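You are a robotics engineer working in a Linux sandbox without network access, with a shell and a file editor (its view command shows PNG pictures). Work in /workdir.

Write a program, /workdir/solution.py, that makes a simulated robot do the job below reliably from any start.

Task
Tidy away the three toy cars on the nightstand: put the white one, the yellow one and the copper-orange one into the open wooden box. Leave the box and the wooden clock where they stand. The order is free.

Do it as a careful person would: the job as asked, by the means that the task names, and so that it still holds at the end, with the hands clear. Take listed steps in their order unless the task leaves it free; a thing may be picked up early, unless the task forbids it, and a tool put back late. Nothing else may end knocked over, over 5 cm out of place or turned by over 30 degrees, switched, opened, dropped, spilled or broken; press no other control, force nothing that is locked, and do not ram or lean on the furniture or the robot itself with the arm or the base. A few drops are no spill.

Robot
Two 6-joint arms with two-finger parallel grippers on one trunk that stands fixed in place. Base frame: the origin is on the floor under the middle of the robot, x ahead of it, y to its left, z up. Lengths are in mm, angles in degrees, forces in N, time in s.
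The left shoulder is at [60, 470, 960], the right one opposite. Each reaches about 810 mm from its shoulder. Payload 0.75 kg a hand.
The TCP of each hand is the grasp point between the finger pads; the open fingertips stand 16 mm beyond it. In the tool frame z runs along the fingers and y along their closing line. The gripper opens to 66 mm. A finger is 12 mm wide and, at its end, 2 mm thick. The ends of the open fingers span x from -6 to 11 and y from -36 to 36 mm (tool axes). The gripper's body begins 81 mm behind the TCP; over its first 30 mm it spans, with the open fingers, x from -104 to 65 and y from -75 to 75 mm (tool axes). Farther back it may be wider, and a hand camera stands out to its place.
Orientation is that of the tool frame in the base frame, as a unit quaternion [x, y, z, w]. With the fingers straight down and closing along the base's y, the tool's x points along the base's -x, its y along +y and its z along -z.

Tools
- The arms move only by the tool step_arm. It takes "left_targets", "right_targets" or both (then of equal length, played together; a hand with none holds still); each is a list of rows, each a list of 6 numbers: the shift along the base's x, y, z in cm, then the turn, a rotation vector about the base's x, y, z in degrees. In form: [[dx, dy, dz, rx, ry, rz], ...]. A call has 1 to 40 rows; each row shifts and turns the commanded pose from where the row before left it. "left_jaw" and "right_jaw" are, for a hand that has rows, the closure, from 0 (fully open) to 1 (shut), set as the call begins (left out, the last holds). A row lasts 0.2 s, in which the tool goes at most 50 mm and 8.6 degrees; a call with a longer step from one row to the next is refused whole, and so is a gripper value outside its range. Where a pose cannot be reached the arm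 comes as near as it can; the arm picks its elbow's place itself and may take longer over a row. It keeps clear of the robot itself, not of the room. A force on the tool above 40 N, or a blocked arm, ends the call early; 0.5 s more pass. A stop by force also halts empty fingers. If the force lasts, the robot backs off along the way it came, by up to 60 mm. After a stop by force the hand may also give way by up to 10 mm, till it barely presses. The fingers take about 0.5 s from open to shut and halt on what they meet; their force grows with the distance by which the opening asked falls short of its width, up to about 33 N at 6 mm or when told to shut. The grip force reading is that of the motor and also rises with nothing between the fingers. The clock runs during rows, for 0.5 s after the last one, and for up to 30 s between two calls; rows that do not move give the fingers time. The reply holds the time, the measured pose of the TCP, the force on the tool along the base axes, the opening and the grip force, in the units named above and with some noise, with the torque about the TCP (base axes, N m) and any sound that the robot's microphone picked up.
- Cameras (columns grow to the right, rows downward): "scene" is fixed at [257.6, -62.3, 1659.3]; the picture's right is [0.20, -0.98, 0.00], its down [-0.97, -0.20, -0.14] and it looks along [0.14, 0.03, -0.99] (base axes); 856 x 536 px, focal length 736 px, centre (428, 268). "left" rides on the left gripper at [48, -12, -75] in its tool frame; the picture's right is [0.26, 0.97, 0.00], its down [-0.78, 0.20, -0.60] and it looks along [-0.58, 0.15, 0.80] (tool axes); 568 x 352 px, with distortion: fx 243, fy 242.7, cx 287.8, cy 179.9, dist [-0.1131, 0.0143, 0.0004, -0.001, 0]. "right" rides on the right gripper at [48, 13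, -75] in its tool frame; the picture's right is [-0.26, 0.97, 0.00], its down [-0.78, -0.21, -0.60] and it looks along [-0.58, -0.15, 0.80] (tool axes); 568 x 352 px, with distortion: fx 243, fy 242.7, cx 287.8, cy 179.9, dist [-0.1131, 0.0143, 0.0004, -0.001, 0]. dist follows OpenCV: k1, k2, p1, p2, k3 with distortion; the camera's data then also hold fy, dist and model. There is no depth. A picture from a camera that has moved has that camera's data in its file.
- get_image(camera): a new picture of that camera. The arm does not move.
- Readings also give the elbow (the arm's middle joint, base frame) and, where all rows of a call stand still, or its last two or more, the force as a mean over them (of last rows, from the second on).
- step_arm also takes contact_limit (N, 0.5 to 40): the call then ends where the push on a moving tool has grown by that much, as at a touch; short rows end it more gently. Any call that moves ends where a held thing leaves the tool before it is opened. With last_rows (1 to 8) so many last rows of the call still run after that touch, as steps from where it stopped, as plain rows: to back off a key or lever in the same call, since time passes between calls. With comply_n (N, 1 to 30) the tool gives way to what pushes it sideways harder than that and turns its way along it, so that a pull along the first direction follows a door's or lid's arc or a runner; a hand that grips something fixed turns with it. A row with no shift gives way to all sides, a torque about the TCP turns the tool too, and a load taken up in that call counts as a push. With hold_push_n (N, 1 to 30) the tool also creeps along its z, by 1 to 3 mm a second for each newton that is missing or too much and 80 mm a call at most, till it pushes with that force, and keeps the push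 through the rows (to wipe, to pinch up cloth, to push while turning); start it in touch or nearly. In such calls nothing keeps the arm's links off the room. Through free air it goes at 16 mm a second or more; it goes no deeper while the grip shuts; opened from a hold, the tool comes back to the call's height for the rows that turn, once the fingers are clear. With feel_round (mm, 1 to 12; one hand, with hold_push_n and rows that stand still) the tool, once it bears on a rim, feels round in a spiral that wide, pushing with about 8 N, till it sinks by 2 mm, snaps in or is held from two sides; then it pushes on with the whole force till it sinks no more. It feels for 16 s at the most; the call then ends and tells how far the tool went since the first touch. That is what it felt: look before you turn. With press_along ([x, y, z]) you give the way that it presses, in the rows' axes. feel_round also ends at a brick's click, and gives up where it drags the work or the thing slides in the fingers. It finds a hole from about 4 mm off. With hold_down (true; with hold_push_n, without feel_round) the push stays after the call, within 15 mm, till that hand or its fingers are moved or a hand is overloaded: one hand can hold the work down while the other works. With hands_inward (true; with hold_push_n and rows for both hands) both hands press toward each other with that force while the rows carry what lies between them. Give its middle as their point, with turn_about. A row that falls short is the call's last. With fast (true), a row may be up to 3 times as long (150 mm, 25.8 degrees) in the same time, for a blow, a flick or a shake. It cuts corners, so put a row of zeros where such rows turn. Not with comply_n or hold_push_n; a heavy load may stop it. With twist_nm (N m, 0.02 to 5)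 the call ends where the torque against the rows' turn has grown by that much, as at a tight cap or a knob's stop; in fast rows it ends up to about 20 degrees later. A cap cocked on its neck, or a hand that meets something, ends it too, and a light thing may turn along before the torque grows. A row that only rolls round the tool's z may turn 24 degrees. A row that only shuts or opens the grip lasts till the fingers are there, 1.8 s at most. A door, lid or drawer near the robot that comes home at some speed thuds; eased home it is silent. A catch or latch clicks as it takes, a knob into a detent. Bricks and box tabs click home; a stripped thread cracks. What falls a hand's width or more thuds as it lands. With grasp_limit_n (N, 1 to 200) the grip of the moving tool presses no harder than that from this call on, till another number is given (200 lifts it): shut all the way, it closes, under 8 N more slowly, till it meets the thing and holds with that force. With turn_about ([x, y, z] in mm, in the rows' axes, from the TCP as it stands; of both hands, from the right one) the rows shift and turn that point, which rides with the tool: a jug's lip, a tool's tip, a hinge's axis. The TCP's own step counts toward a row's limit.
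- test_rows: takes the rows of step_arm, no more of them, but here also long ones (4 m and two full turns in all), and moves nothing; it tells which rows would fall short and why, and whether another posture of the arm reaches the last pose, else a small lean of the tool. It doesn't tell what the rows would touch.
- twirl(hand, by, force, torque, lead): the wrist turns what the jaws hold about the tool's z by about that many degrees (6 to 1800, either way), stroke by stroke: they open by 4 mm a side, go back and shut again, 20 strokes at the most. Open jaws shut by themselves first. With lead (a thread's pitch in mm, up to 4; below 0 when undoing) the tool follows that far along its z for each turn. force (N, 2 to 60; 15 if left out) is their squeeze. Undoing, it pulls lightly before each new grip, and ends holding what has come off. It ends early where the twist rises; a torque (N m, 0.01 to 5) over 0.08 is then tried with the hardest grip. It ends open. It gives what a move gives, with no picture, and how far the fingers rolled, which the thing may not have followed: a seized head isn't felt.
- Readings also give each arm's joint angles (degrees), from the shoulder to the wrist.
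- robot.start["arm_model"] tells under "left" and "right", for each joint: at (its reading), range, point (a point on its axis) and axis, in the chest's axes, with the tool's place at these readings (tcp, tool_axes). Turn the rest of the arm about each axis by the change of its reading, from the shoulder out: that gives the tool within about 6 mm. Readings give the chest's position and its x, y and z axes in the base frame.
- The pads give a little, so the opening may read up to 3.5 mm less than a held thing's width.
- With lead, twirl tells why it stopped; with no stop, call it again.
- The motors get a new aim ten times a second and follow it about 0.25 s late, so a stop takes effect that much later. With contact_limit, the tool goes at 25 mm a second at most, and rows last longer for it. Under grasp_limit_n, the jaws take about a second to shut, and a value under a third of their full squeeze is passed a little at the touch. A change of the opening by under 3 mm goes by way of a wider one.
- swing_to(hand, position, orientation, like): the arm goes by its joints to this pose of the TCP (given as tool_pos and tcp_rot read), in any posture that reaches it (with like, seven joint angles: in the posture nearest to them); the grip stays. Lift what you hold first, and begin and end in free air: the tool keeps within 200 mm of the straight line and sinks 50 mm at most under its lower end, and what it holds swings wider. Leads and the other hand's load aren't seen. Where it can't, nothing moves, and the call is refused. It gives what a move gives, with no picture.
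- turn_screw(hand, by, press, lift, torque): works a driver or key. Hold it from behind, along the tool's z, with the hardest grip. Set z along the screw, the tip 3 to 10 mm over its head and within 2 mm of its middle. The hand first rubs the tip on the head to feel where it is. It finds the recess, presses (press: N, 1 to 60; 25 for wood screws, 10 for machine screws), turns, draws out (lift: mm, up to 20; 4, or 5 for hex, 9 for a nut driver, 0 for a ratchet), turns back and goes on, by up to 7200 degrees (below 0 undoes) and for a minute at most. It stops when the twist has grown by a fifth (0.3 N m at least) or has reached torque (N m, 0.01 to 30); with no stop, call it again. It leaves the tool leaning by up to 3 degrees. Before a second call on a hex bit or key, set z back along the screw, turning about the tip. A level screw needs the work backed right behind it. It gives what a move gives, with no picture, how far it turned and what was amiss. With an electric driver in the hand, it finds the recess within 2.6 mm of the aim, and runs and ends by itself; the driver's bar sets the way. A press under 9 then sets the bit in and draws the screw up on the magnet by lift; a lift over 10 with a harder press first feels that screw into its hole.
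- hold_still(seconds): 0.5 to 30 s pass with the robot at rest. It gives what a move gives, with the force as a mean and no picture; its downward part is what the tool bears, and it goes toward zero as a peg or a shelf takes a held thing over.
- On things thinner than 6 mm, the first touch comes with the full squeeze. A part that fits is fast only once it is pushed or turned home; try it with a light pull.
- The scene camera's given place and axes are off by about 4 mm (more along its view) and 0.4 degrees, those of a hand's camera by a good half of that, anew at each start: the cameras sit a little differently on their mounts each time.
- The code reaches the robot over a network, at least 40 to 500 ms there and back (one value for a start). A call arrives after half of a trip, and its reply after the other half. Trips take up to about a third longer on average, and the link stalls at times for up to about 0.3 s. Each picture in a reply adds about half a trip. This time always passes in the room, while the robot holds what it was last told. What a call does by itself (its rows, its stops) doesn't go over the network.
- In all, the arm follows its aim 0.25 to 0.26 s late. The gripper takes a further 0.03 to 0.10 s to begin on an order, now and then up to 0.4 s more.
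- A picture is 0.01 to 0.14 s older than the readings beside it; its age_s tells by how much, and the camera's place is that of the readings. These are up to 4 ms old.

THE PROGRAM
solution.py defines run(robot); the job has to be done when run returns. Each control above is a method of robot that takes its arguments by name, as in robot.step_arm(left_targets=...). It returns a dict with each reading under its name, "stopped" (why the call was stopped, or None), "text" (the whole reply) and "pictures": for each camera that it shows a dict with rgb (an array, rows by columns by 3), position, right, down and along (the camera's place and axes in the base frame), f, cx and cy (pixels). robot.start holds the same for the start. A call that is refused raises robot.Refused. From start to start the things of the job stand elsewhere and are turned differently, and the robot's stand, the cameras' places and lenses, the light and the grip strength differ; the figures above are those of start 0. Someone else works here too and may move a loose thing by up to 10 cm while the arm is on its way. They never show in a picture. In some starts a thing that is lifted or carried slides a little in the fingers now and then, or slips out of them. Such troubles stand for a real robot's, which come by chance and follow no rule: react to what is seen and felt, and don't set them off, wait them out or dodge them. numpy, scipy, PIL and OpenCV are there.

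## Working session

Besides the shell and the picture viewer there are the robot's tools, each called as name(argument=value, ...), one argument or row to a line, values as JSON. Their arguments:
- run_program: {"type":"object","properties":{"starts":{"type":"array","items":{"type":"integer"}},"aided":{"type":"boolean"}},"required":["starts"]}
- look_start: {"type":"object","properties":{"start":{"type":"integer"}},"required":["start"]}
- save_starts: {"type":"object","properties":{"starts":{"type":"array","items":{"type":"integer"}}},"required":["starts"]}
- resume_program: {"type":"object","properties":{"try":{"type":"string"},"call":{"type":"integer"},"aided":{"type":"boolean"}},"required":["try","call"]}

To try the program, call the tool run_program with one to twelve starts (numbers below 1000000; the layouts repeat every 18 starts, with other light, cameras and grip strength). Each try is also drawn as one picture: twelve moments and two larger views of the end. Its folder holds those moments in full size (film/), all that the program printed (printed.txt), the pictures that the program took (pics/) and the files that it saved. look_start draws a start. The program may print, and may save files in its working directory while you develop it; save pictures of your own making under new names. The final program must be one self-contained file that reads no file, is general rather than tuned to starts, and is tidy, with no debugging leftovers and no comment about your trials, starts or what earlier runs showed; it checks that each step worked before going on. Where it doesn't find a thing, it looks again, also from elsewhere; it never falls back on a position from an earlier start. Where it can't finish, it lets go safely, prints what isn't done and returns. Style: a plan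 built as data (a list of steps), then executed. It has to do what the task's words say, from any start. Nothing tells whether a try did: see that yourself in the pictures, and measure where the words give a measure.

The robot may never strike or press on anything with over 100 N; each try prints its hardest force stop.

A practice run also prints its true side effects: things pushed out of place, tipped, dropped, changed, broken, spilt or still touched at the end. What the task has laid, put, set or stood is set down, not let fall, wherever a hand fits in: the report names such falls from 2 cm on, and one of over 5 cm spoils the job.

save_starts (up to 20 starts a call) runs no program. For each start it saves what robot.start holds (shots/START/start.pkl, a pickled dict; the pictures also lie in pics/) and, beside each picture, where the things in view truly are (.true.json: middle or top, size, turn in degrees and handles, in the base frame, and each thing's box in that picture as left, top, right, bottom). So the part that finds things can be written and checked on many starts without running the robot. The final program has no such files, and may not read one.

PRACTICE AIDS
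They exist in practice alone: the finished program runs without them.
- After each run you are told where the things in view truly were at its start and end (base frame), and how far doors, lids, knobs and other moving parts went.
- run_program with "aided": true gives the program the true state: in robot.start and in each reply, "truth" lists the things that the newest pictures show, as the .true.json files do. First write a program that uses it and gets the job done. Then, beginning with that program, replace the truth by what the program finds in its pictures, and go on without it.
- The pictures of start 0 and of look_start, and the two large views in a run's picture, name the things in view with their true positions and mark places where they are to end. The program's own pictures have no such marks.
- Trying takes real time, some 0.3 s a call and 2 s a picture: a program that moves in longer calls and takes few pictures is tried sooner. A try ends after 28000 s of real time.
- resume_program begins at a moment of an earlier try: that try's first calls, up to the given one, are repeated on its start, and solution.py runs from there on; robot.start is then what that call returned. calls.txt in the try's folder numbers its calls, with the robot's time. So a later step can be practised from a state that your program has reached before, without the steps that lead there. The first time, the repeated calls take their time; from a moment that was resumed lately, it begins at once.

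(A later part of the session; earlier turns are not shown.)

```bash
cd /workdir && wc -l parts/*.py && cat parts/p1.py parts/p5.py
```

```text
  157 parts/p1.py
  113 parts/p2.py
  140 parts/p3.py
  357 parts/p4.py
  307 parts/p5.py
  600 parts/p6.py
 1674 total
"""Put the three toy cars on the nightstand into the wooden box.

The program looks, builds a plan for one car as a list of steps, executes it, and looks again.
Lengths are in mm, angles in degrees, poses are 4 x 4 matrices in the robot's base frame.
"""
from dataclasses import dataclass, field, replace
from functools import partial
from itertools import product

import cv2
import numpy as np
from scipy.interpolate import BSpline
from scipy.optimize import least_squares, minimize
from scipy.spatial import ConvexHull
from scipy.spatial.transform import Rotation
from scipy.special import expit

# ---------------------------------------------------------------- shapes of the things

TOP = 691.0                                  # height of the nightstand's top
STAND = np.array([190.0, 277.0])             # half its depth and width; its x points at the wall
LAMP_OVER_STAND = np.array([10.0, 49.0])     # where the pendant hangs, in the nightstand's axes
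LAMP_LOOPS = 18
LAMP_WIRE = np.array([[35, 1448], [155, 1150], [96, 1009], [86, 1021], [35, 1213]], float)  # radius, z
BOX = np.array([70.0, 112.0])                # half its width and length
BOX_WALL, BOX_FLOOR, BOX_HEIGHT = 8.0, 8.0, 66.0
CLOCK = np.array([30.0, 65.0, 100.0])        # half its depth, width and height
CAR = np.array([36.0, 14.0, 10.0])           # half its length, width and height
AXLE = 21.0                                  # how far each axle is from the car's middle

# Colours as (brightness, red over green, green over blue) in logarithms, less the nightstand's.
PAINTS = {"white": (0.8, -0.10, -0.07), "yellow": (0.4, 0.06, 0.82), "copper": (0.33, 0.21, 0.12)}
DARK, BRIGHT = (-0.8, -0.07, -0.06), (0.5, -0.10, -0.07)
BOX_WOOD = (-0.45, 0.12, 0.13)


# ---------------------------------------------------------------- geometry

UP = np.array([0.0, 0.0, 1.0])


def turn(axis, degrees):
    """Poses that turn about the x (0), y (1) or z (2) axis."""
    angle = np.radians(np.asarray(degrees, float))
    i, j = (axis + 1) % 3, (axis + 2) % 3
    pose = np.tile(np.eye(4), angle.shape + (1, 1))
    pose[..., i, i] = pose[..., j, j] = np.cos(angle)
    pose[..., j, i] = np.sin(angle)
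    pose[..., i, j] = -pose[..., j, i]
    return pose


def shift(x=0.0, y=0.0, z=0.0):
    offset = np.stack(np.broadcast_arrays(x, y, z), -1)
    pose = np.tile(np.eye(4), offset.shape[:-1] + (1, 1))
    pose[..., :3, 3] = offset
    return pose


def standing(x, y, z, yaw):
    return shift(x, y, z) @ turn(2, yaw)


def inverse(pose):
    return np.linalg.inv(pose)


def place(pose, points):
    """Points (k x 3) given in the axes of one or many poses, in the outer axes."""
    return points @ np.swapaxes(pose[..., :3, :3], -1, -2) + pose[..., None, :3, 3]


def local(pose, points):
    return ((points - pose[:3, 3]).reshape(-1, 3) @ pose[:3, :3]).reshape(np.shape(points))


def yaw_of(pose):
    return np.degrees(np.arctan2(pose[..., 1, 0], pose[..., 0, 0]))


def facing(pose, other):
    """The pose, turned half round if its x points away from the other's."""
    return pose @ turn(2, 180 * (pose[:3, 0] @ other[:3, 0] < 0))


def wrap(degrees, period=360.0):
    return (degrees + period / 2) % period - period / 2


def length(vectors):
    return np.sqrt(np.einsum("...i,...i->...", vectors, vectors))


def unit(vectors):
    return vectors / np.maximum(length(vectors), 1e-9)[..., None]


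def apart(a, b):
    return length(a[..., :3, 3] - b[..., :3, 3])


def combinations(*axes):
    """Every combination of the axes' values, one column for each axis."""
    return np.stack(np.meshgrid(*axes, indexing="ij"), -1).reshape(-1, len(axes)).astype(float)


def block_distance(points, half):
    """Signed distance from a rectangle or block that lies about the origin."""
    out = np.array([np.abs(points[..., axis]) - size for axis, size in enumerate(half)])
    return np.sqrt((np.maximum(out, 0) ** 2).sum(0)) + np.minimum(out.max(0), 0)


def maximise(score, spread, count, pull):
    """Random search that narrows round by round; score rates many parameter rows at once.

    A row that is one spread away from zero has to score higher by pull.
    """
    random = np.random.default_rng(0)
    best = np.zeros(len(spread))
    middle, cover = best, np.eye(len(spread))
    for _ in range(6):
        tries = np.vstack([best, random.multivariate_normal(middle, cover, count)])
        scores = score(tries * spread) - pull * length(tries) ** 2
        elite = tries[np.argsort(-scores)[:count // 8]]
        best, middle = elite[0], elite.mean(0)
        cover = 0.25 * cover + 0.75 * np.cov(elite.T)
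    return best * spread, scores.max()


def solid(corners):
    """A convex solid as the planes of its faces."""
    return np.unique(ConvexHull(np.array(corners, float)).equations.round(6), axis=0)


def block(xs, ys, zs):
    return solid(list(product(xs, ys, zs)))


def centred_block(half):
    return block(*[(-size, size) for size in half])


def cast(solids, origin, rays):
    """For each ray: how far it goes to the first solid, which that is (-1 for none), the normal there."""
    reach = np.full(len(rays), np.inf)
    which = np.full(len(rays), -1)
    normal = np.zeros((len(rays), 3))
    for index, planes in enumerate(solids):
        slope = rays @ planes[:, :3].T
        meet = -(planes[:, :3] @ origin + planes[:, 3]) / np.where(np.abs(slope) < 1e-9, 1e-9, slope)
        entries = np.where(slope < -1e-9, meet, -np.inf)
        enter = entries.max(1)
        hit = (enter > 0) & (enter < np.where(slope < -1e-9, np.inf, meet).min(1)) & (enter < reach)
        reach[hit], which[hit], normal[hit] = enter[hit], index, planes[entries[hit].argmax(1), :3]
    return reach, which, normal


# ---------------------------------------------------------------- keeping clear

LAMP_OUTLINE = np.array([(0, 1005), (97, 1005), (158, 1148), (37, 1450)], float)        # radius, z
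WALL = (shift(STAND[0] + 510), np.array([500.0, 3000.0, 3000.0]))                       # in the nightstand's axes
BEDPOST = (shift(130, -STAND[1] - 185), np.array([70.0, 80.0, 3000.0]))
CAR_BALLS = combinations((-23, -8, 8, 23), [0], [0], [CAR[1]])
MM_PER_DEGREE = np.array([8.0, 8.0, 6.0, 2.5, 3.5, 1.2])
RISKY_ROUTE, RISKY_LANDING = 0.8, 2.4        # the greatest risks that are taken


def lamp_distance(points):
    radius, height = length(points[..., :2]), points[..., 2]
    squared, inside = np.inf, True
    for (r, z), (dr, dz) in zip(LAMP_OUTLINE.tolist(), np.diff(LAMP_OUTLINE, axis=0).tolist()):
        along = np.clip(((radius - r) * dr + (height - z) * dz) / (dr * dr + dz * dz), 0, 1)
        squared = np.minimum(squared, (radius - r - along * dr) ** 2 + (height - z - along * dz) ** 2)
        inside = inside & ((radius - r) * dz < (height - z) * dr)
    return np.where(inside, -1, 1) * np.sqrt(squared)


def box_distance(points):
    """Signed distance from the walls of the box."""
    beside = block_distance(points, BOX - BOX_WALL / 2)
    return block_distance(np.stack([beside, points[..., 2]], -1), (BOX_WALL / 2, BOX_HEIGHT))


def spline_matrix(samples):
    """Turns ten knots into so many samples of a smooth curve from the first knot to the last."""
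    return BSpline(np.clip(np.arange(-3, 11), 0, 7), np.eye(10), 3)(np.linspace(0, 7, samples))


class Space:
    """The room as one arm has to mind it. A risk is near 0 in free air and about 1 at a touch.

    Each obstacle is a pose, a signed distance in its axes, and the mm over which its risk fades.
    """

    def __init__(self, world, arm, other_arm_balls, without=None, failures=()):
        self.world, self.arm, self.failures = world, arm, failures
        back_strip = world.stand @ shift(STAND[0] - 70), (70, STAND[1], 2 * CLOCK[2])
        blocks = [(shift(*arm.drift) @ DESK[0], DESK[1], 8)]
        blocks += [(*(back_strip if world.clock is None else (world.clock, CLOCK)), 9)]
        blocks += [(world.stand @ pose, half, 10) for pose, half in (WALL, BEDPOST)]
        blocks += [(pose, CAR, 3) for name, pose in world.cars.items() if name != without]
        self.obstacles = [(world.lamp, lamp_distance, 11)] + [(world.box, box_distance, 5)] * (world.box is not None)
        self.obstacles += [(pose, partial(block_distance, half=half), fade) for pose, half, fade in blocks]
        balls = [*zip(*other_arm_balls), *[(arm.shoulder + height * UP, 78) for height in (-70, 15)]]
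        self.obstacles += [(shift(*middle), lambda points, radius=radius: length(points) - radius, 10)
                           for middle, radius in balls]

    def ball_risk(self, middles, radii, airborne, caution=1.0):
        """The risk of sets of balls; the airborne ones among them have to clear the ground as well."""
        def square(distance, fade):
            return np.exp(np.clip(2 * (radii - distance) / (fade * caution), -30, 60)).sum(-1)

        squares = square(np.where(airborne, middles[..., 2] - self.world.ground(middles), np.inf), 6)
        centres = middles.mean(-2)
        extent = (length(middles - centres[..., None, :]) + radii).max(-1)
        for pose, distance, fade in self.obstacles:
            near = distance(local(pose, centres)) < extent + 6 * fade * caution
            squares[near] += square(distance(local(pose, middles[near])), fade)
        return np.sqrt(squares)

    def risk(self, joints, gap, load=None, landing=False, caution=1.0):
        """The risk of postures; load is the pose of a held car in the tool's axes."""
        forearm, tool = self.arm.links(joints)
        hand = hand_balls(gap)
        parts = [(tool, hand[:FINGER_BALLS], not landing), (tool, hand[FINGER_BALLS:], True),
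                 (forearm, FOREARM_BALLS, True)]
        risk = np.exp(np.minimum(-1.8 - joint_room(joints), 30))
        if load is not None:
            parts.append((tool @ load, CAR_BALLS, not landing))
            risk += 0.2 * expit(block_distance(local(self.world.stand, tool[..., :3, 3]), STAND) / 15)
        return risk + np.sqrt(sum(self.ball_risk(place(pose, balls[:, :3]), balls[:, 3], airborne, caution) ** 2
                                  for pose, balls, airborne in parts))

    def rate(self, stages, gap, loads=None):
        """The greatest risk along each of many short moves near the ground, given as poses for each stage.

        A move counts as riskier if its first stage is near a posture that has failed.
        """
        joints = self.arm.joints(np.array(stages)).reshape(len(stages), -1, 6)
        risks = np.where(joint_room(joints).min(0) > 0, 0.0, np.inf)
        for stage in joints:
            left = np.flatnonzero(np.isfinite(risks))
            for some in np.array_split(left, 1 + len(left) // 1000):
                load = None if loads is None else loads[some]
                risks[some] = np.maximum(risks[some], self.risk(stage[some], gap, load, landing=True))
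            risks[risks > RISKY_LANDING] = np.inf
        for failure in self.failures:
            risks += 0.25 * np.exp(-(length((joints[0] - failure) * MM_PER_DEGREE) / 60) ** 2)
        return risks.reshape(stages[0].shape[:-2])

    def raised(self, tools, height, lean):
        """The tool higher up, and leaning so that the wrist comes down toward the shoulder."""
        x, y, z = np.moveaxis(tools[..., :3, 3], -1, 0)
        bearing = np.degrees(np.arctan2(y - self.arm.shoulder[1], x - self.arm.shoulder[0]))
        return standing(x, y, z + height, bearing) @ turn(1, -lean) @ turn(2, -bearing) @ shift(-x, -y, -z) @ tools

    def seeds(self, start, goal):
        """Rough ways between two postures as ten knots each: straight, or by raised and drawn-in postures."""
        def via(joints, height, lean):
            found = self.arm.joints(self.raised(self.arm.tool(joints), height, lean))
            return np.clip(joints + wrap(found - joints), JOINT_LOW, JOINT_HIGH)

        ways = [(0, 0), (50, 10), (90, 10), (90, 30), (-90, 20)]
        seeds = [np.linspace(start, goal, 10)]
        for first, second, drawn_in in product(ways, ways, (0, 1)):
            ends = via(start, *first), via(goal, *second)
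            middle = np.mean(ends, 0) + drawn_in * np.array([0, -20, 25, 0, 0, 0])
            corners = np.column_stack([start, ends[0], middle, ends[1], goal])
            seeds.append(np.column_stack([np.interp(range(10), (0, 2, 4.5, 7, 9), joint) for joint in corners]))
        return np.array(seeds)

    def route(self, start, goal, gap, load=None, landing=False):
        """The clearest smooth path of postures, and whether it is clear enough."""
        def toll(joints):
            return np.log1p(self.risk(joints, gap, load, landing, caution=1.4))

        def cost(free, span):
            knots = np.vstack([start * MM_PER_DEGREE, free.reshape(-1, 6), goal * MM_PER_DEGREE])
            tolls = toll((spline @ knots + probes) / MM_PER_DEGREE)
            steps, stiffness = np.diff(knots, axis=0), 0.03 * (len(knots) - 1) / span
            slope = span * spline.T @ ((tolls[1:] - tolls[0]).T / 0.05) / len(spline)
            slope = slope[1:-1] - 2 * stiffness * np.diff(steps, axis=0)
            return span * tolls[0].mean() + stiffness * (steps ** 2).sum(), slope.ravel()

        spline, probes, seeds = spline_matrix(40), 0.05 * np.eye(7, 6, -1)[:, None], self.seeds(start, goal)
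        spans = length(np.diff(seeds, axis=1) * MM_PER_DEGREE).sum(1) + 20
        least = 1.1 * self.risk(np.array([start, goal]), gap, load, landing).max()
        found = []
        for index in np.argsort(spans * (toll(spline @ seeds).mean(1) + 0.03))[[0, 2, 6, 14]]:
            fit = minimize(cost, (seeds[index, 1:-1] * MM_PER_DEGREE).ravel(), (spans[index],), "L-BFGS-B", jac=True,
                           options={"maxfun": 70})
            path = spline_matrix(160) @ np.vstack([start, fit.x.reshape(-1, 6) / MM_PER_DEGREE, goal])
            found.append((self.risk(path, gap, load, landing).max(), path))
            if found[-1][0] < max(0.25, least):
                break
        peak, path = min(found, key=lambda entry: entry[0])
        return path, peak < max(RISKY_ROUTE, least)


# ---------------------------------------------------------------- choosing where to take and leave a car

GRIP_POINT = 8.0                             # where on the fingers a car is held, as z of the tool
PICK_GAP, REST_GAP, RELEASE_GAP = 50.0, 33.0, 39.0
STANDOFF = 60.0                              # the hand looks at a car from this far back
HOVER = 85.0                                 # and at the box from this far above the set-down
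TILTS = np.arange(-50.0, 51.0, 5.0)
BEST_TILT = -10.0                            # the hand's camera looks down the more steeply, the lower the tilt
RELAY_COST, TOO_COSTLY = 0.15, 5.0


def gripping(points, yaw, tilt, roll, gap):
    """Poses of the tool whose fingers straddle these points of the ground, the lowest tip touching it."""
    lean = turn(2, yaw) @ turn(0, roll) @ turn(1, -tilt) @ FINGERS_DOWN @ shift(0, 0, -GRIP_POINT)
    lowest = place(lean, combinations((-6, 6), (-gap / 2, gap / 2), [FINGER_TIP]))[..., 2].min(-1)
    return shift(points[..., 0], points[..., 1], points[..., 2] - lowest) @ lean


def load_at(tilt):
    """The pose, in the tool's axes, of a car that was gripped at this tilt."""
    return inverse(gripping(np.zeros(3), 0.0, tilt, 0.0, 0.0)) @ shift(0, 0, CAR[2])


def tilt_and_offset(load):
    """The tilt at which a held car is level, and how it is slid and turned from where load_at has it."""
    tilt = np.degrees(np.arctan(-load[2, 0] / load[0, 0]))
    offset = inverse(load_at(tilt)) @ load
    return tilt, standing(offset[0, 3], 0, 0, wrap(yaw_of(offset), 180))


def footing(cars):
    """The points of the ground under cars at these poses."""
    return cars[..., :3, 3] - CAR[2] * UP


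def pitch_cost(degrees):
    """The cost of setting a car down with one end so much lower than the other."""
    return 0.03 * (degrees / 10) ** 2 + 0.01 * (degrees / 10) ** 4


def approach_cost(space, tools, tilt):
    stages = [tools @ shift(0, 0, -back) for back in (0, STANDOFF / 2, STANDOFF)]
    return space.rate(stages, PICK_GAP) + 0.06 * ((tilt - BEST_TILT) / 45) ** 2


def grips(space, car):
    """Poses of the tool that take this car, and their costs; the first axis runs over TILTS."""
    flip, skew, roll = combinations((0, 180), np.arange(-30, 31, 5), np.arange(-15, 16, 5)).T
    tools = gripping(footing(car), yaw_of(car) + flip + skew, TILTS[:, None], roll, PICK_GAP)
    awkward = 0.1 * (skew / 15) ** 2 + 0.6 * (skew / 30) ** 4 + 0.2 * (roll / 10) ** 2 + 0.3 * (roll / 15) ** 4
    return tools, approach_cost(space, tools, TILTS[:, None]) + awkward


@dataclass
class Rests:
    """Ways to set a car down: where it will stand, the tool there and above it, its tilt, and the cost."""
    spots: np.ndarray
    tools: np.ndarray
    hovers: np.ndarray
    tilts: np.ndarray
    costs: np.ndarray

    def __getitem__(self, which):
        return Rests(*(values[which] for values in vars(self).values()))

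    def costs_after(self, tilt):
        """The costs for a car that was gripped at this tilt, or at each of several."""
        return self.costs + pitch_cost(self.tilts - np.asarray(tilt)[..., None])


def rests_in_box(space, offset):
    """Ways to set a car down in the box: a random search that keeps the best one of each kind."""
    def rated(rows):
        x, y, yaw, tilt, roll, lean = rows.T
        spots = space.world.box @ standing(x, y, BOX_FLOOR + CAR[2], yaw)
        tools = gripping(footing(spots @ inverse(offset)), yaw_of(spots) - yaw_of(offset), tilt, roll, REST_GAP)
        stages = [space.raised(tools, HOVER * part, lean * part ** 1.5) for part in (0.05, 1, 0.35, 0.7)]
        costs = space.rate(stages, REST_GAP, load_at(tilt) @ offset) + 1.5 * pitch_cost(roll) + 0.02 * (lean / 30) ** 2
        return Rests(spots, tools, stages[1], tilt, costs)

    low, high = np.array([-42, -85, -180, -50, -22, -10]), np.array([42, 85, 180, 50, 22, 45])
    random = np.random.default_rng(0)
    rows = random.uniform(0.8 * low, 0.8 * high, (12000, 6)) * (1, 1, 1.25, 1.25, 1, 1)
    for spread in (1.0, 0.7, 0.5, 0.3, 0.0):
        rests = rated(rows)
        order = np.argsort(rests.costs)[:np.isfinite(rests.costs).sum()]
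        kept = order[np.sort(np.unique(rows[order, :4] // (20, 14, 20, 25), axis=0, return_index=True)[1])[:700]]
        varied = np.repeat(rows[kept], 5, 0) + spread * random.normal(0, (7, 9, 12, 8, 7, 10), (5 * len(kept), 6))
        varied[:, 2] = wrap(varied[:, 2])
        rows = np.vstack([rows[kept], np.clip(varied, low, high)])
    return rests[kept]


def crowding(spots, later, to_come):
    """For each spot in the box: what it adds to the cost of the cars to come, which have the later rests."""
    later = later[np.argsort(later.costs)[:400]]
    if not to_come or not len(spots) or not len(later.spots):
        return 0.0
    outline = np.vstack([combinations((-36, -18, 0, 18, 36), (-14, 14), [0]), combinations((-9, 9), (-24, 24), [0])])
    points = place(later.spots, outline)

    def costs_beside(cars):
        gaps = np.array([block_distance(local(car, points), CAR[:2]).min(-1) for car in cars])
        return later.costs + np.where(gaps > 0, 1.5 * np.exp(-np.abs(gaps) / 3), 9.0)

    costs = costs_beside(spots)
    if to_come > 1:
        second = np.argsort(costs, axis=1)[:, :48:3]
        third = np.maximum(costs[:, None], costs_beside(later.spots)[second]).min(-1)
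        costs = np.take_along_axis(costs, second, 1) + third
    return costs.min(1) - costs.min()


def box_rests(spaces, to_come, offset=np.eye(4)):
    """For each hand, ways to set a car down in the box, with the cost of the room that it takes."""
    options = {hand: rests_in_box(space, offset) for hand, space in spaces.items()}
    joined = Rests(*map(np.concatenate, zip(*(vars(rests).values() for rests in options.values()))))
    joined.costs = joined.costs + crowding(joined.spots, joined, to_come)
    owners = np.repeat(list(options), [len(rests.costs) for rests in options.values()])
    return {hand: joined[owners == hand] for hand in options}


def relay_rests(spaces, in_box):
    """For each hand, ways to set a car down on the nightstand, at the cost of boxing it from there."""
    some_space = next(iter(spaces.values()))
    world = some_space.world
    points = world.on_stand(25, -45)
    spots = world.parked(points[~world.in_box(points)][:, None], np.arange(0, 180, 20)).reshape(-1, 4, 4)
    spots = spots[some_space.ball_risk(place(spots, CAR_BALLS[:, :3]), CAR_BALLS[:, 3], False, 2.0) < 0.15]
    some_tilts = TILTS[::2]
    spots = np.tile(np.array([spots, spots @ turn(2, 180)]), (len(some_tilts), 1, 1, 1, 1))
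    tilts = np.broadcast_to(some_tilts[:, None, None], spots.shape[:3])
    tools = gripping(footing(spots), yaw_of(spots), tilts, 0.0, PICK_GAP)
    costs = {hand: approach_cost(space, tools, tilts) for hand, space in spaces.items()}
    choices = [in_box]
    for _ in range(2):
        onward = np.min([costs[hand] + rests.costs_after(some_tilts).min(1, initial=np.inf)[:, None, None]
                         for choice in choices for hand, rests in choice.items()], (0, 1, 2))
        totals = {hand: costs[hand] + onward + RELAY_COST for hand in spaces}
        choices.append({hand: Rests(spots, tools, tools @ shift(0, 0, -STANDOFF), tilts, total)[np.isfinite(total)]
                        for hand, total in totals.items()})
    return choices[-1]


@dataclass
class Move:
    """One car taken by one hand and set down in the box or, to be taken again, on the nightstand."""
    cost: float
    car: str
    hand: str
    tilt: float
    grip: np.ndarray
    rest: Rests


def best_move(grip_options, rest_options):
    """The cheapest move, from grips for each car and hand and from rests for each hand; or None."""
    moves = []
    for (car, hand), (tools, costs) in grip_options.items():
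        rests = rest_options[hand]
        totals = costs.min(1)[:, None] + rests.costs_after(TILTS)
        if (totals < TOO_COSTLY).any():
            take, leave = np.unravel_index(totals.argmin(), totals.shape)
            moves.append(Move(totals.min(), car, hand, TILTS[take], tools[take, costs[take].argmin()], rests[leave]))
    return min(moves, key=lambda move: move.cost, default=None)
```

```bash
cd /workdir && cat parts/p6.py
```

```text
# ---------------------------------------------------------------- moving a hand

TOUCH_STEP = 3.0
FRICTION_PLAY = 0.1                          # degrees within which a joint's friction turns round
THINNEST_HOLD = 12.0                         # the least gap of fingers that hold a car
USUAL_OFFSETS = np.array([0.7, 0.4, 0.4, 2.0, 1.5, 2.0])     # of the joints from their readings
USUAL_DRIFT, USUAL_MISS = 9.0, 2.0           # of all that the scene camera shows, and of one edge


class Hitch(Exception):
    """A step did not work."""


def turns_between(poses):
    """The rotation vector from each pose to the next."""
    return Rotation.from_matrix(poses[1:, :3, :3] @ np.swapaxes(poses[:-1, :3, :3], 1, 2)).as_rotvec(degrees=True)


class Hand:
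    """Moves one arm along postures, and knows what it holds."""

    def __init__(self, robot, name):
        self.robot, self.name, self.arm = robot, name, Arm(name, robot.start)
        self.offsets = np.zeros(6)           # by how much the joints truly differ from their readings
        self.read(robot.start)
        self.aim = self.joints               # the posture that the last command was meant to give
        self.drag = np.zeros(6)              # from -1 to 1: the way in which each joint last moved
        self.car = self.load = None          # the name of a held car, and its pose in the tool's axes
        self.way_back = None                 # the move that puts a held car back where it was taken
        self.goal = self.refuge = None       # poses of the tool: the one it is after, and one to draw back to
        self.failures = []                   # postures of the goals that it has given up
        self.own_view = View(robot.start["pictures"][name])      # its camera in the tool's axes
        self.own_view.pose = inverse(self.tool) @ self.own_view.pose
        cover_fingers(self.own_view, np.eye(4), OPEN)

    def locate(self, read_tool):
        self.joints = self.arm.joints(shift(*self.arm.drift) @ read_tool) + self.offsets

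    def read(self, reply):
        tool = shift(*reply[f"{self.name}_tool_pos"])
        tool[:3, :3] = Rotation.from_quat(reply[f"{self.name}_tcp_rot"]).as_matrix()
        self.locate(tool)
        self.gap, self.push = reply[f"{self.name}_finger_gap"], reply[f"{self.name}_force"][2]

    def correct(self, offsets, drift):
        self.aim, self.joints = self.aim + offsets - self.offsets, self.joints + offsets - self.offsets
        self.offsets, self.arm.drift = offsets, drift

    @property
    def tool(self):
        return self.arm.tool(self.joints)

    def play(self, postures, gap=None, drag=None):
        """One call through these postures; the drag follows from their steps unless it is given."""
        postures, drags = np.array([self.aim, *postures]), [self.drag]
        for step in np.diff(postures, axis=0):
            drags.append(np.clip(drags[-1] + step / FRICTION_PLAY, -1, 1) if drag is None else drag)
        poses = self.arm.command(postures - self.offsets, np.array(drags))
        rows = np.hstack([np.diff(poses[:, :3, 3], axis=0) / 10, turns_between(poses)])
        pieces = 1 + np.maximum(length(rows[:, :3]) / 4.5, length(rows[:, 3:]) / 8).astype(int)
        rows = np.repeat(rows / pieces[:, None], pieces, 0)
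        jaw = {} if gap is None else {f"{self.name}_jaw": 1 - gap / OPEN}
        reply = self.robot.step_arm(**{f"{self.name}_targets": rows.tolist()}, **jaw)
        self.read(reply)
        self.aim, self.drag = postures[-1], drags[-1]
        if reply["stopped"]:
            self.aim, self.drag = self.joints, np.zeros(6)
            self.read(self.robot.hold_still(seconds=0.8))
        if self.car and self.gap < THINNEST_HOLD:
            car, self.car, self.load = self.car, None, None
            raise Hitch(f"the {car} car slipped out of the fingers")
        if reply["stopped"]:
            raise Hitch(f"the {self.name} arm was stopped: {reply['stopped']}")

    def set_gap(self, gap):
        self.play([self.aim] * 4, gap)

    def follow(self, path, pace=8.0):
        """Go along a path at so many mm a row, and correct the course after each call."""
        tools = self.arm.tool(path)
        ways = np.maximum(length(np.diff(path, axis=0) * MM_PER_DEGREE), apart(tools[1:], tools[:-1]))
        clock = np.cumsum([0, *np.maximum(ways / pace, length(turns_between(tools)) / 6)])
        ticks = np.linspace(0, clock[-1], int(clock[-1]) + 2)[1:]
        postures = np.column_stack([np.interp(ticks, clock, joint) for joint in path.T])
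        for some in np.array_split(postures, 1 + len(postures) // 13):
            self.play([*some, some[-1]])
            self.aim = self.joints
            if apart(self.tool, self.arm.tool(some[-1])) > 35:
                raise Hitch(f"the {self.name} arm does not follow its path")

    def settle(self, tool, tolerance=1.5):
        """Go straight to a pose nearby, and correct until the readings agree with it."""
        goal = self.arm.joints(tool)
        if joint_room(goal) < -2:
            raise Hitch(f"the {self.name} arm does not reach there")
        for _ in range(3):
            if apart(self.tool, tool) > tolerance or length(turns_between(np.array([self.tool, tool]))) > tolerance:
                self.follow(np.linspace(self.aim, goal, 8))
        if apart(self.tool, tool) > tolerance + 5:
            raise Hitch(f"something holds the {self.name} hand back")

    def rise(self):
        self.settle(shift(0, 0, 20) @ self.tool, 5.0)

    def touch(self, farthest, nearest=0.0):
        """Creep straight down until the hand stops following, and ease it off; tells whether it touched.

        Before it has gone as far as nearest, a light brush does not stop it.
        """
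        start, gone, pushes = self.arm.tool(self.aim), [0.0], [self.push]
        for way in np.arange(TOUCH_STEP, farthest + 2 * TOUCH_STEP, TOUCH_STEP):
            self.play([self.arm.joints(shift(0, 0, -way) @ start)])
            gone.append((start - self.tool)[2, 3])
            stalled = len(gone) > 2 and gone[-1] - gone[-3] < 0.9 * TOUCH_STEP and gone[-1] > nearest - TOUCH_STEP
            pressing = gone[-1] - gone[-2] < TOUCH_STEP / 2 and self.push > max(np.median(pushes), 7) + 7
            pushes.append(self.push)
            if stalled or pressing:
                self.ease_off()
                return True
        self.aim = self.joints
        return False

    def ease_off(self):
        """Pull against the joints' friction, harder and harder, until the hand just comes off the ground."""
        ground, goal = self.tool[2, 3], self.arm.joints(shift(0, 0, 1) @ self.tool)
        drag = np.clip(2 * (goal - self.joints) / FRICTION_PLAY, -1, 1)
        lead = (self.arm.command(goal, drag) - self.arm.command(goal, 0 * drag))[2, 3]
        for part in np.arange(0.2, 2.2, 1.5 / max(lead, 4)):
            self.play([goal], drag=part * drag)
            if self.tool[2, 3] > ground + 0.5:
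                break
        self.aim, self.drag = self.joints, min(part, 1) * drag


@dataclass
class Sighting:
    """Strokes (k x 2 x 3) of a thing, as a hand's camera and as the scene camera showed them."""
    hand: Hand
    reading: np.ndarray                      # the joint angles as they were read
    seen: np.ndarray                         # in the axes of the hand's camera
    charted: np.ndarray

    def misses(self):
        """By how many mm the ends of the charted strokes miss the seen ones, with the arm as it is corrected."""
        camera = self.hand.arm.tool(self.reading + self.hand.offsets) @ self.hand.own_view.pose
        across = unit(np.cross(self.seen[:, :1], self.seen[:, 1:]))
        return (local(camera, self.charted) * across).sum(-1).ravel()


def reconcile(hands, sightings):
    """Find the joints' offsets and the scene camera's drift that best explain all sightings, and correct the hands."""
    def misses(errors):
        for hand, offsets in zip(hands, errors[2:].reshape(-1, 6)):
            hand.correct(offsets * USUAL_OFFSETS, np.append(errors[:2] * USUAL_DRIFT, 0.0))
        return np.concatenate([errors, *[sighting.misses() / USUAL_MISS for sighting in sightings]])

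    misses(least_squares(misses, np.zeros(2 + 6 * len(hands)), loss="soft_l1", f_scale=1.5).x)


# ---------------------------------------------------------------- the steps

SURE_ROOM, SURE_BOX, SURE_CLOCK, SURE_RIM = 0.19, 0.17, 0.35, 0.09    # the least scores of a thing that is found
CLEAR_CAR = 0.6                              # the least score of a car that is found against expectation
HELD_CAR = 0.36                              # and of one that the fingers are known to hold
FAINT_GROUND = 0.15                          # the weight of the ground around a car whose place is known
MOVED = 36.0                                 # a car that is seen this far from its place has moved
NEAR = 24.0                                  # the last look at a car is from this far back
DOORS_GAP = 26.6                             # what the gap reads when a car is held squarely by its doors
CABIN_GAP = 19.0                             # below this gap, a car may hang by its cabin


class Job:
    """What the robot knows, and the steps that plans are made of. A step that fails raises Hitch."""

    def __init__(self, robot):
        self.robot = robot
        self.hands = {name: Hand(robot, name) for name in ("left", "right")}
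        self.world, self.room_known = None, False
        self.charted = {}                    # the poses of the box and the cars at the last look from above
        self.sightings = []
        self.wood = {}                       # for each camera, the colour that the nightstand has in it
        self.done = set()                    # the cars that have been seen in the box
        self.missing = set()                 # the things that the last look did not show
        self.unseen = None                   # points of the nightstand, and for each the need to see it
        self.mirages = []                    # names and poses of cars that were not there at a closer look
        self.doubted_grips = []              # the names of the cars that were let go for a poor grip
        self.doubted_box = None              # a pose of the box that a close look did not bear out

    # -- helpers

    def space(self, hand, without=None):
        other, = (other for other in self.hands.values() if other is not hand)
        return Space(self.world, hand.arm, other.arm.bulk(other.joints), without or hand.car, hand.failures)

    def spaces(self, without=None):
        return {name: self.space(hand, without) for name, hand in self.hands.items()}

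    def cars_to_come(self):
        """How many cars will need room in the box after the next one."""
        return len(PAINTS) - len(self.world.boxed_cars()) - 1

    def travel(self, hand, tool, without=None, landing=False, insist=False):
        """Plan a route to a pose of the tool and follow it, the slower the tighter it is."""
        space = self.space(hand, without)
        path, clear = space.route(hand.aim, hand.arm.joints(tool), hand.gap, hand.load, landing)
        if not clear and not insist:
            raise Hitch(f"the {hand.name} arm has no clear way")
        hand.follow(path, 8 + 26 / (1 + space.risk(path[1:], hand.gap, hand.load, landing) / 0.03))

    def view(self, camera):
        """A new picture, with the arms and the pendant masked."""
        view = View(self.robot.get_image(camera=camera)["pictures"][camera])
        if camera in self.hands:
            hand = self.hands[camera]
            hand.locate(view.pose @ inverse(hand.own_view.pose))
            view.pose = hand.tool @ hand.own_view.pose
            cover_fingers(view, hand.tool, hand.gap)
        for hand in self.hands.values():
            if hand.name != camera:
                view.cover_balls(*hand.arm.balls(hand.joints, hand.gap))
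        if self.room_known:
            if camera == "scene":
                cover_lamp(view, self.world.lamp)
            view.wood = self.wood[camera] = wood_colour(view, self.world, self.wood.get(camera))
        return view

    def calibrate(self, hand, view, name, pose, strokes):
        """Correct the arms and the view by a charted thing that the view shows; returns the thing's corrected pose."""
        seen = inverse(view.pose) @ pose
        if name in self.charted:
            charted = place(facing(self.charted[name], pose), strokes)
            self.sightings.append(Sighting(hand, hand.joints - hand.offsets, place(seen, strokes), charted))
            reconcile(self.hands.values(), self.sightings)
            view.pose = hand.tool @ hand.own_view.pose
        return view.pose @ seen

    def note_car(self, name, pose, roll):
        self.world.cars[name], self.world.rolls[name] = pose, roll
        self.done = self.done | {name} if self.world.in_box(pose[:3, 3]) else self.done - {name}

    def spot(self, view, things):
        """Search a picture for these things and note those that it shows; returns the others."""
        world, missing = self.world, set(things)
        if "box" in things:
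            pose, score = find_box(view, world)
            if score > SURE_BOX:
                world.move_box(pose)
                missing.remove("box")
        if "clock" in things:
            pose, score = find_clock(view, world)
            if score > SURE_CLOCK:
                world.clock = pose
                missing.remove("clock")
        names = [name for name in PAINTS if name in things]
        upright = [name for name in self.done if not world.rolls[name]]
        for name, (pose, roll, score) in seek_cars(view, world, names, world.stand, STAND, upright).items():
            unlikely = name in self.done and apart(pose, world.cars[name]) > 20
            unlikely |= any(other == name and apart(pose, mirage) < 25 for other, mirage in self.mirages)
            if score > CLEAR_CAR or not unlikely:
                self.note_car(name, pose, roll)
                missing.remove(name)
        return missing

    def sight(self, hand, name):
        """Note a car as the hand's camera shows it near where it should be."""
        world, view = self.world, self.view(hand.name)
        expected, roll = world.cars[name], world.rolls[name]
        fit = seek_cars(view, world, [name], expected, (MOVED + 6, MOVED + 6)).get(name)
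        if fit is None:
            pose, score = settle_car(view, world, name, expected, roll, [7, 7, 0, 5], (2.5, 1.2), FAINT_GROUND)
            fit = pose, roll, score
        pose, roll, score = fit
        if score < SURE_CAR or apart(pose, expected) > MOVED:
            self.mirages += [] if name in world.boxed_cars() else [(name, expected)]
            raise Hitch(f"the {name} car is not where it should be")
        pose, _ = settle_car(view, world, name, pose, roll, [2, 2, 4, 1.5], [0.7], 0.5)
        pose = self.calibrate(hand, view, name, pose, strokes_along(rectangle(CAR[[1, 1]], 0), 100))
        self.note_car(name, standing(*pose[:3, 3], yaw_of(pose)), roll)
< truncated lines 279-289 >
... 2) for half in CAR])))
        return score > SURE_CAR

    def sight_box(self, hand, view):
        """See from close by where the box is, if enough of it is in view, and where the cars in it are."""
        world = self.world
        strokes = shown_strokes(view, world.box, BOX_STROKES)
        if len(strokes) >= 50:
            pose = settle_box(view, world.box, loose=True)
            if rim_score(view, pose) > SURE_RIM:
                self.calibrate(hand, view, "box", pose, strokes[::len(strokes) // 10])
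                world.move_box(settle_box(view, world.box, loose=False))
            elif self.doubted_box is None or apart(world.box, self.doubted_box) > 20:
                self.doubted_box = world.box
                raise Hitch("the box is not where it should be")
        for name in world.boxed_cars():
            pose, score = settle_car(view, world, name, world.cars[name], world.rolls[name], [4, 4, 0, 4], (2.0, 1.0))
            if score > CLEAR_CAR:
                world.cars[name] = pose

    # -- looking

    def find_room(self):
        self.room_known = False
        self.world, score = find_room(self.view("scene"))
        self.room_known = score > SURE_ROOM

    def park(self, hand):
        """Draw an arm in beside its shoulder, where it hides little of the nightstand."""
        outward = np.sign(hand.arm.shoulder[1])
        postures = combinations(outward * np.arange(-20, 41, 10), (-15, -30), [125], [0], [75], (-90, 0, 90))
        middles, radii = hand.arm.balls(postures, OPEN)
        eye = np.array(self.robot.start["pictures"]["scene"]["position"])
        shadows = eye + (middles - eye) * ((eye[2] - TOP) / (eye[2] - middles[..., 2:]))
        hiding = expit((2 * radii - block_distance(local(self.world.stand, shadows), STAND)) / 15).mean(1)
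        ways = length((postures - hand.aim) * MM_PER_DEGREE)
        best = np.argmin(5 * self.space(hand).risk(postures, OPEN) + hiding + 2e-5 * ways)
        if ways[best] > 40:
            self.travel(hand, hand.arm.tool(postures[best]), insist=True)
        hand.goal = hand.refuge = None

    def look(self):
        """Find what the scene camera shows, and note where it cannot see."""
        if not self.room_known:
            self.find_room()
        if not self.room_known:
            raise Hitch("the nightstand is not to be seen")
        world, view = self.world, self.view("scene")
        missing = self.spot(view, {"box", "clock", *PAINTS})
        self.charted = {name: pose for name, pose in {"box": world.box, **world.cars}.items() if name not in missing}
        self.missing = missing - self.done - (set() if world.clock is None else {"clock"})
        points = world.parked(world.on_stand(20, -10), 0)[:, :3, 3]
        shown = view.read(blurred(view.clear, 12 * view.scale(points[0])), view.pixels(points))
        need = 1.1 - shown * world.shows(view.eye, points)
        for name in self.missing & set(world.cars):
            need += 3 * (length(points - world.cars[name][:3, 3]) < 60)
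            if name not in world.boxed_cars():
                del world.cars[name]
        self.unseen = points, need

    def peek(self, hand, tool):
        """Search for the missing things with a hand's camera."""
        hand.set_gap(OPEN)
        self.travel(hand, tool)
        self.missing = self.spot(self.view(hand.name), self.missing)

    # -- taking a car

    def reach(self, hand, move):
        hand.goal = move.grip
        hand.set_gap(PICK_GAP)
        self.travel(hand, move.grip @ shift(0, 0, -STANDOFF))
        hand.refuge = hand.tool

    def choose_grip(self, hand, move):
        """Look at the car, and choose the grip anew for where it is seen."""
        pose = self.sight(hand, move.car)
        tools, costs = grips(self.space(hand, move.car), pose)
        costs += pitch_cost(TILTS - move.rest.tilts)[:, None]
        costs += 0.003 * length((hand.arm.joints(tools) - hand.arm.joints(move.grip)) * MM_PER_DEGREE)
        best = np.unravel_index(costs.argmin(), costs.shape)
        if costs[best] > min(move.cost + 0.8, TOO_COSTLY):
            raise Hitch(f"the {hand.name} hand has no good grip on the {move.car} car")
        move.tilt, move.grip = TILTS[best[0]], tools[best]

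    def close_in(self, hand, move):
        """Come near the car, and correct until the camera shows it in line with the fingers."""
        self.travel(hand, move.grip @ shift(0, 0, -NEAR), landing=True)
        for _ in range(3):
            hand.settle(move.grip @ shift(0, 0, -NEAR), 2.5)
            before = self.world.cars[move.car]
            pose = facing(self.sight(hand, move.car), before)
            if apart(pose, before) > 12 or abs(wrap(yaw_of(pose) - yaw_of(before))) > 12:
                raise Hitch(f"the {move.car} car has moved")
            move.grip = pose @ inverse(before) @ move.grip
            if np.all(np.abs(local(move.grip, hand.tool[:3, 3])[:2]) < 5):
                return
        raise Hitch(f"the {hand.name} hand does not come to rest over the {move.car} car")

    def grip(self, hand, move):
        """Feel down for the nightstand with the car between the fingers, and shut them."""
        pose, above = self.world.cars[move.car], shift(0, 0, 13) @ move.grip
        for _ in range(2):
            hand.settle(above, 2.0)
            hand.touch(24, nearest=11)
            off_middle = (hand.tool - move.grip)[:3, 3] @ pose[:3, 0]
            if abs(off_middle) < 4.5:
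                break
            above = shift(*-pose[:3, 0] * off_middle / 2) @ above
        if hand.tool[2, 3] - move.grip[2, 3] > 11:
            raise Hitch(f"the {hand.name} hand met something above the {move.car} car")
        hand.set_gap(0.0)
        if hand.gap < THINNEST_HOLD:
            raise Hitch(f"the {hand.name} hand did not get hold of the {move.car} car")
        self.charted.pop(move.car, None)
        hand.car, hand.load = move.car, facing(load_at(move.tilt) @ shift(0, 0, -1), inverse(move.grip) @ pose)
        hand.way_back = replace(move, rest=Rests(pose, move.grip, move.grip @ shift(0, 0, -STANDOFF), move.tilt, 0.0))

    def check_grip(self, hand):
        """A car that is held by a wheel or an end would swing. If the gap is odd, look, and let go of such a car."""
        if abs(hand.gap - DOORS_GAP) < 1.6:
            return
        seen = self.sight_load(hand, self.view(hand.name), (-25, 0, 25))
        central = seen and abs(tilt_and_offset(hand.load)[1][0, 3]) < 9
        if not central and self.doubted_grips.count(hand.car) < 3:
            self.doubted_grips.append(hand.car)
            hand.car = hand.load = None
            hand.set_gap(PICK_GAP)
            raise Hitch(f"the {hand.name} hand got a poor grip on the {self.doubted_grips[-1]} car")

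    def lift(self, hand):
        """Raise the car a little. If it slides in the fingers, it goes straight back down."""
        name, gap = hand.car, hand.gap
        hand.rise()
        if abs(hand.gap - gap) > 4:
            self.lower(hand)
            self.let_go(hand)
            raise Hitch(f"the {name} car slid in the fingers")

    # -- leaving a car

    def carry(self, hand, move):
        hand.goal, hand.refuge = move.rest.tools, None
        self.travel(hand, move.rest.hovers)
        hand.refuge = hand.tool

    def check_load(self, hand):
        self.sight_load(hand, self.view(hand.name))

    def choose_place(self, hand, move):
        """Look at the held car and into the box, and choose the place anew for what is seen."""
        for _ in range(3):
            view = self.view(hand.name)
            self.sight_load(hand, view)
            self.sight_box(hand, view)
            tilt, offset = tilt_and_offset(hand.load)
            rests = box_rests(self.spaces(hand.car), self.cars_to_come(), offset)[hand.name]
            detours = length((hand.arm.joints(rests.hovers) - hand.aim) * MM_PER_DEGREE)
            costs = rests.costs_after(tilt) + 0.001 * detours
            if costs.min(initial=np.inf) > min(move.cost + 0.8, TOO_COSTLY):
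                break
            move.rest = rests[costs.argmin()]
            self.carry(hand, move)
            if detours[costs.argmin()] < 150:
                return
        raise Hitch(f"the {hand.name} hand finds no good place in the box")

    def set_down(self, hand, move):
        """Lower the car until it touches."""
        wheels = place(move.rest.tools @ hand.load, combinations((-30, 30), (-14, 14), [-CAR[2]]))
        landed = shift(0, 0, max(footing(move.rest.spots)[2] - wheels[:, 2].min(), 0)) @ move.rest.tools
        self.travel(hand, shift(0, 0, 13) @ landed, landing=True)
        hand.settle(shift(0, 0, 13) @ landed, 3.0)
        if not hand.touch(32) or hand.tool[2, 3] - landed[2, 3] > 14:
            raise Hitch(f"the {hand.car} car did not come to stand where it should")

    def lower(self, hand):
        """Lower the car straight down onto whatever is below it."""
        hand.touch(hand.tool[2, 3] - TOP)

    def let_go(self, hand):
        name, pose, hand.car, hand.load = hand.car, hand.tool @ hand.load, None, None
        self.world.cars[name] = self.world.parked(pose[:3, 3], yaw_of(pose))
        hand.set_gap(max(RELEASE_GAP, hand.gap + 10))
        hand.rise()
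        if hand.refuge is not None:
            self.travel(hand, hand.refuge, name, landing=True, insist=True)

    def confirm(self, hand, move):
        """See that the car stands where it was set down; if that is out of view, the next look has to show it."""
        if hand.own_view.sees(local(hand.tool, place(self.world.cars[move.car], CAR_BALLS[:, :3]))).all():
            self.sight(hand, move.car)

    def draw_back(self, hand):
        """After trouble: give up the hand's goal, and go back to where it last had room."""
        goal, refuge, hand.goal, hand.refuge = hand.goal, hand.refuge, None, None
        if goal is not None:
            hand.failures.append(hand.arm.joints(goal))
        if refuge is not None:
            if not hand.car:
                hand.set_gap(max(hand.gap, RELEASE_GAP))
            self.travel(hand, refuge, landing=True, insist=True)


# ---------------------------------------------------------------- the plans

MOST_PLANS, MOST_HITCHES, MOST_RECOVERIES = 45, 14, 5


def viewpoint(space, own_view, points, need):
    """The clear pose of the tool from which its camera shows most of what is needed, and which points it shows."""
    low, high = (-STAND[0] - 40, -STAND[1], 90, -180, -45, -20), (STAND[0], STAND[1], 260, 180, 45, 20)
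    x, y, z, yaw, tilt, roll = np.random.default_rng(0).uniform(low, high, (4000, 6)).T
    tools = space.world.stand @ standing(x, y, z, yaw) @ turn(0, roll) @ turn(1, -tilt) @ FINGERS_DOWN
    inner = cv2.erode(own_view.clear, np.ones((41, 41)), borderValue=0)
    best = None, np.zeros(len(points), bool), 0.0
    for tool in tools[space.rate([tools], OPEN) < 0.04][:400]:
        eye, seen = (tool @ own_view.pose)[:3, 3], local(tool, points)
        shown = (own_view.read(inner, own_view.pixels(seen)) > 0.5) & own_view.sees(seen)
        shown &= (length(points - eye) < 400) & (unit(eye - points)[:, 2] > 0.55)
        if shown @ need > best[-1]:
            shown &= space.world.shows(eye, points)
            best = surest([best, (tool, shown, shown @ need)])
    return best


def search_plan(job):
    """The steps of one look from elsewhere; none if no such look would show much that is new."""
    points, need = job.unseen
    hand, tool, shown, gain = surest([(hand, *viewpoint(job.space(hand), hand.own_view, points, need))
                                      for hand in job.hands.values()])
    need[shown] = 0
    return [(Job.peek, hand, tool), (Job.park, hand)] if gain > 2 else []


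def choose_move(job):
    """The best next move, straight into the box or by way of a handier place; None if there is none."""
    world = job.world
    options = {(car, name): grips(job.space(hand, car), pose) for name, hand in job.hands.items()
               for car, pose in world.cars.items() if car not in world.boxed_cars()}
    if world.box is None or not options:
        return None
    in_box = box_rests(job.spaces(), job.cars_to_come())
    moves = [best_move(options, in_box)]
    if moves[0] is None or moves[0].cost > RELAY_COST:
        moves.append(best_move(options, relay_rests(job.spaces(), in_box)))
    return min(filter(None, moves), key=lambda move: move.cost, default=None)


def move_plan(job):
    """The steps that move one car; none if no car is left that can be moved."""
    move = choose_move(job)
    if move is None:
        return []
    hand = job.hands[move.hand]
    return [(Job.reach, hand, move),
            (Job.choose_grip, hand, move),
            (Job.close_in, hand, move),
            (Job.grip, hand, move),
            (Job.check_grip, hand),
            (Job.lift, hand),
            (Job.carry, hand, move),
            (Job.choose_place, hand, move) if job.world.in_box(move.rest.spots[:3, 3]) else (Job.check_load, hand),
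            (Job.set_down, hand, move),
            (Job.let_go, hand),
            (Job.confirm, hand, move),
            (Job.park, hand),
            (Job.look,)]


def recovery_plan(job, attempt):
    """The steps back to empty, parked hands. A held car goes back where it was taken, or failing that straight down."""
    plan = [(Job.draw_back, hand) for hand in job.hands.values()]
    for hand in (hand for hand in job.hands.values() if hand.car):
        if attempt <= 2:
            plan += [(Job.carry, hand, hand.way_back), (Job.check_load, hand), (Job.set_down, hand, hand.way_back)]
        elif attempt < MOST_RECOVERIES:
            plan += [(Job.lower, hand)]
        plan += [(Job.let_go, hand)]
    return plan + [(Job.park, hand) for hand in job.hands.values()] + [(Job.look,)]


def execute(job, plan):
    """Take the steps of a plan in their order; tells whether all of them worked."""
    try:
        for action, *arguments in plan:
            action(job, *arguments)
    except (Hitch, job.robot.Refused) as hitch:
        print(f"Trouble: {hitch}")
        return False
    return True


def recover(job):
    """Get back to a safe state after a step has failed; tells whether that worked."""
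    return any(execute(job, recovery_plan(job, attempt)) for attempt in range(1, MOST_RECOVERIES + 1))


def run(robot):
    job = Job(robot)
    plan = [(Job.find_room,), *[(Job.park, hand) for hand in job.hands.values()], (Job.find_room,), (Job.look,)]
    hitches = 0
    for _ in range(MOST_PLANS):
        if not execute(job, plan):
            hitches += 1
            if not recover(job) or hitches >= MOST_HITCHES:
                break
        plan = job.missing and search_plan(job) or move_plan(job)
        if not plan:
            break
    left = [name for name in PAINTS if name not in job.done]
    print(f"Not done. Cars not seen in the box: {', '.join(left)}." if left else "All three cars are in the box.")
```

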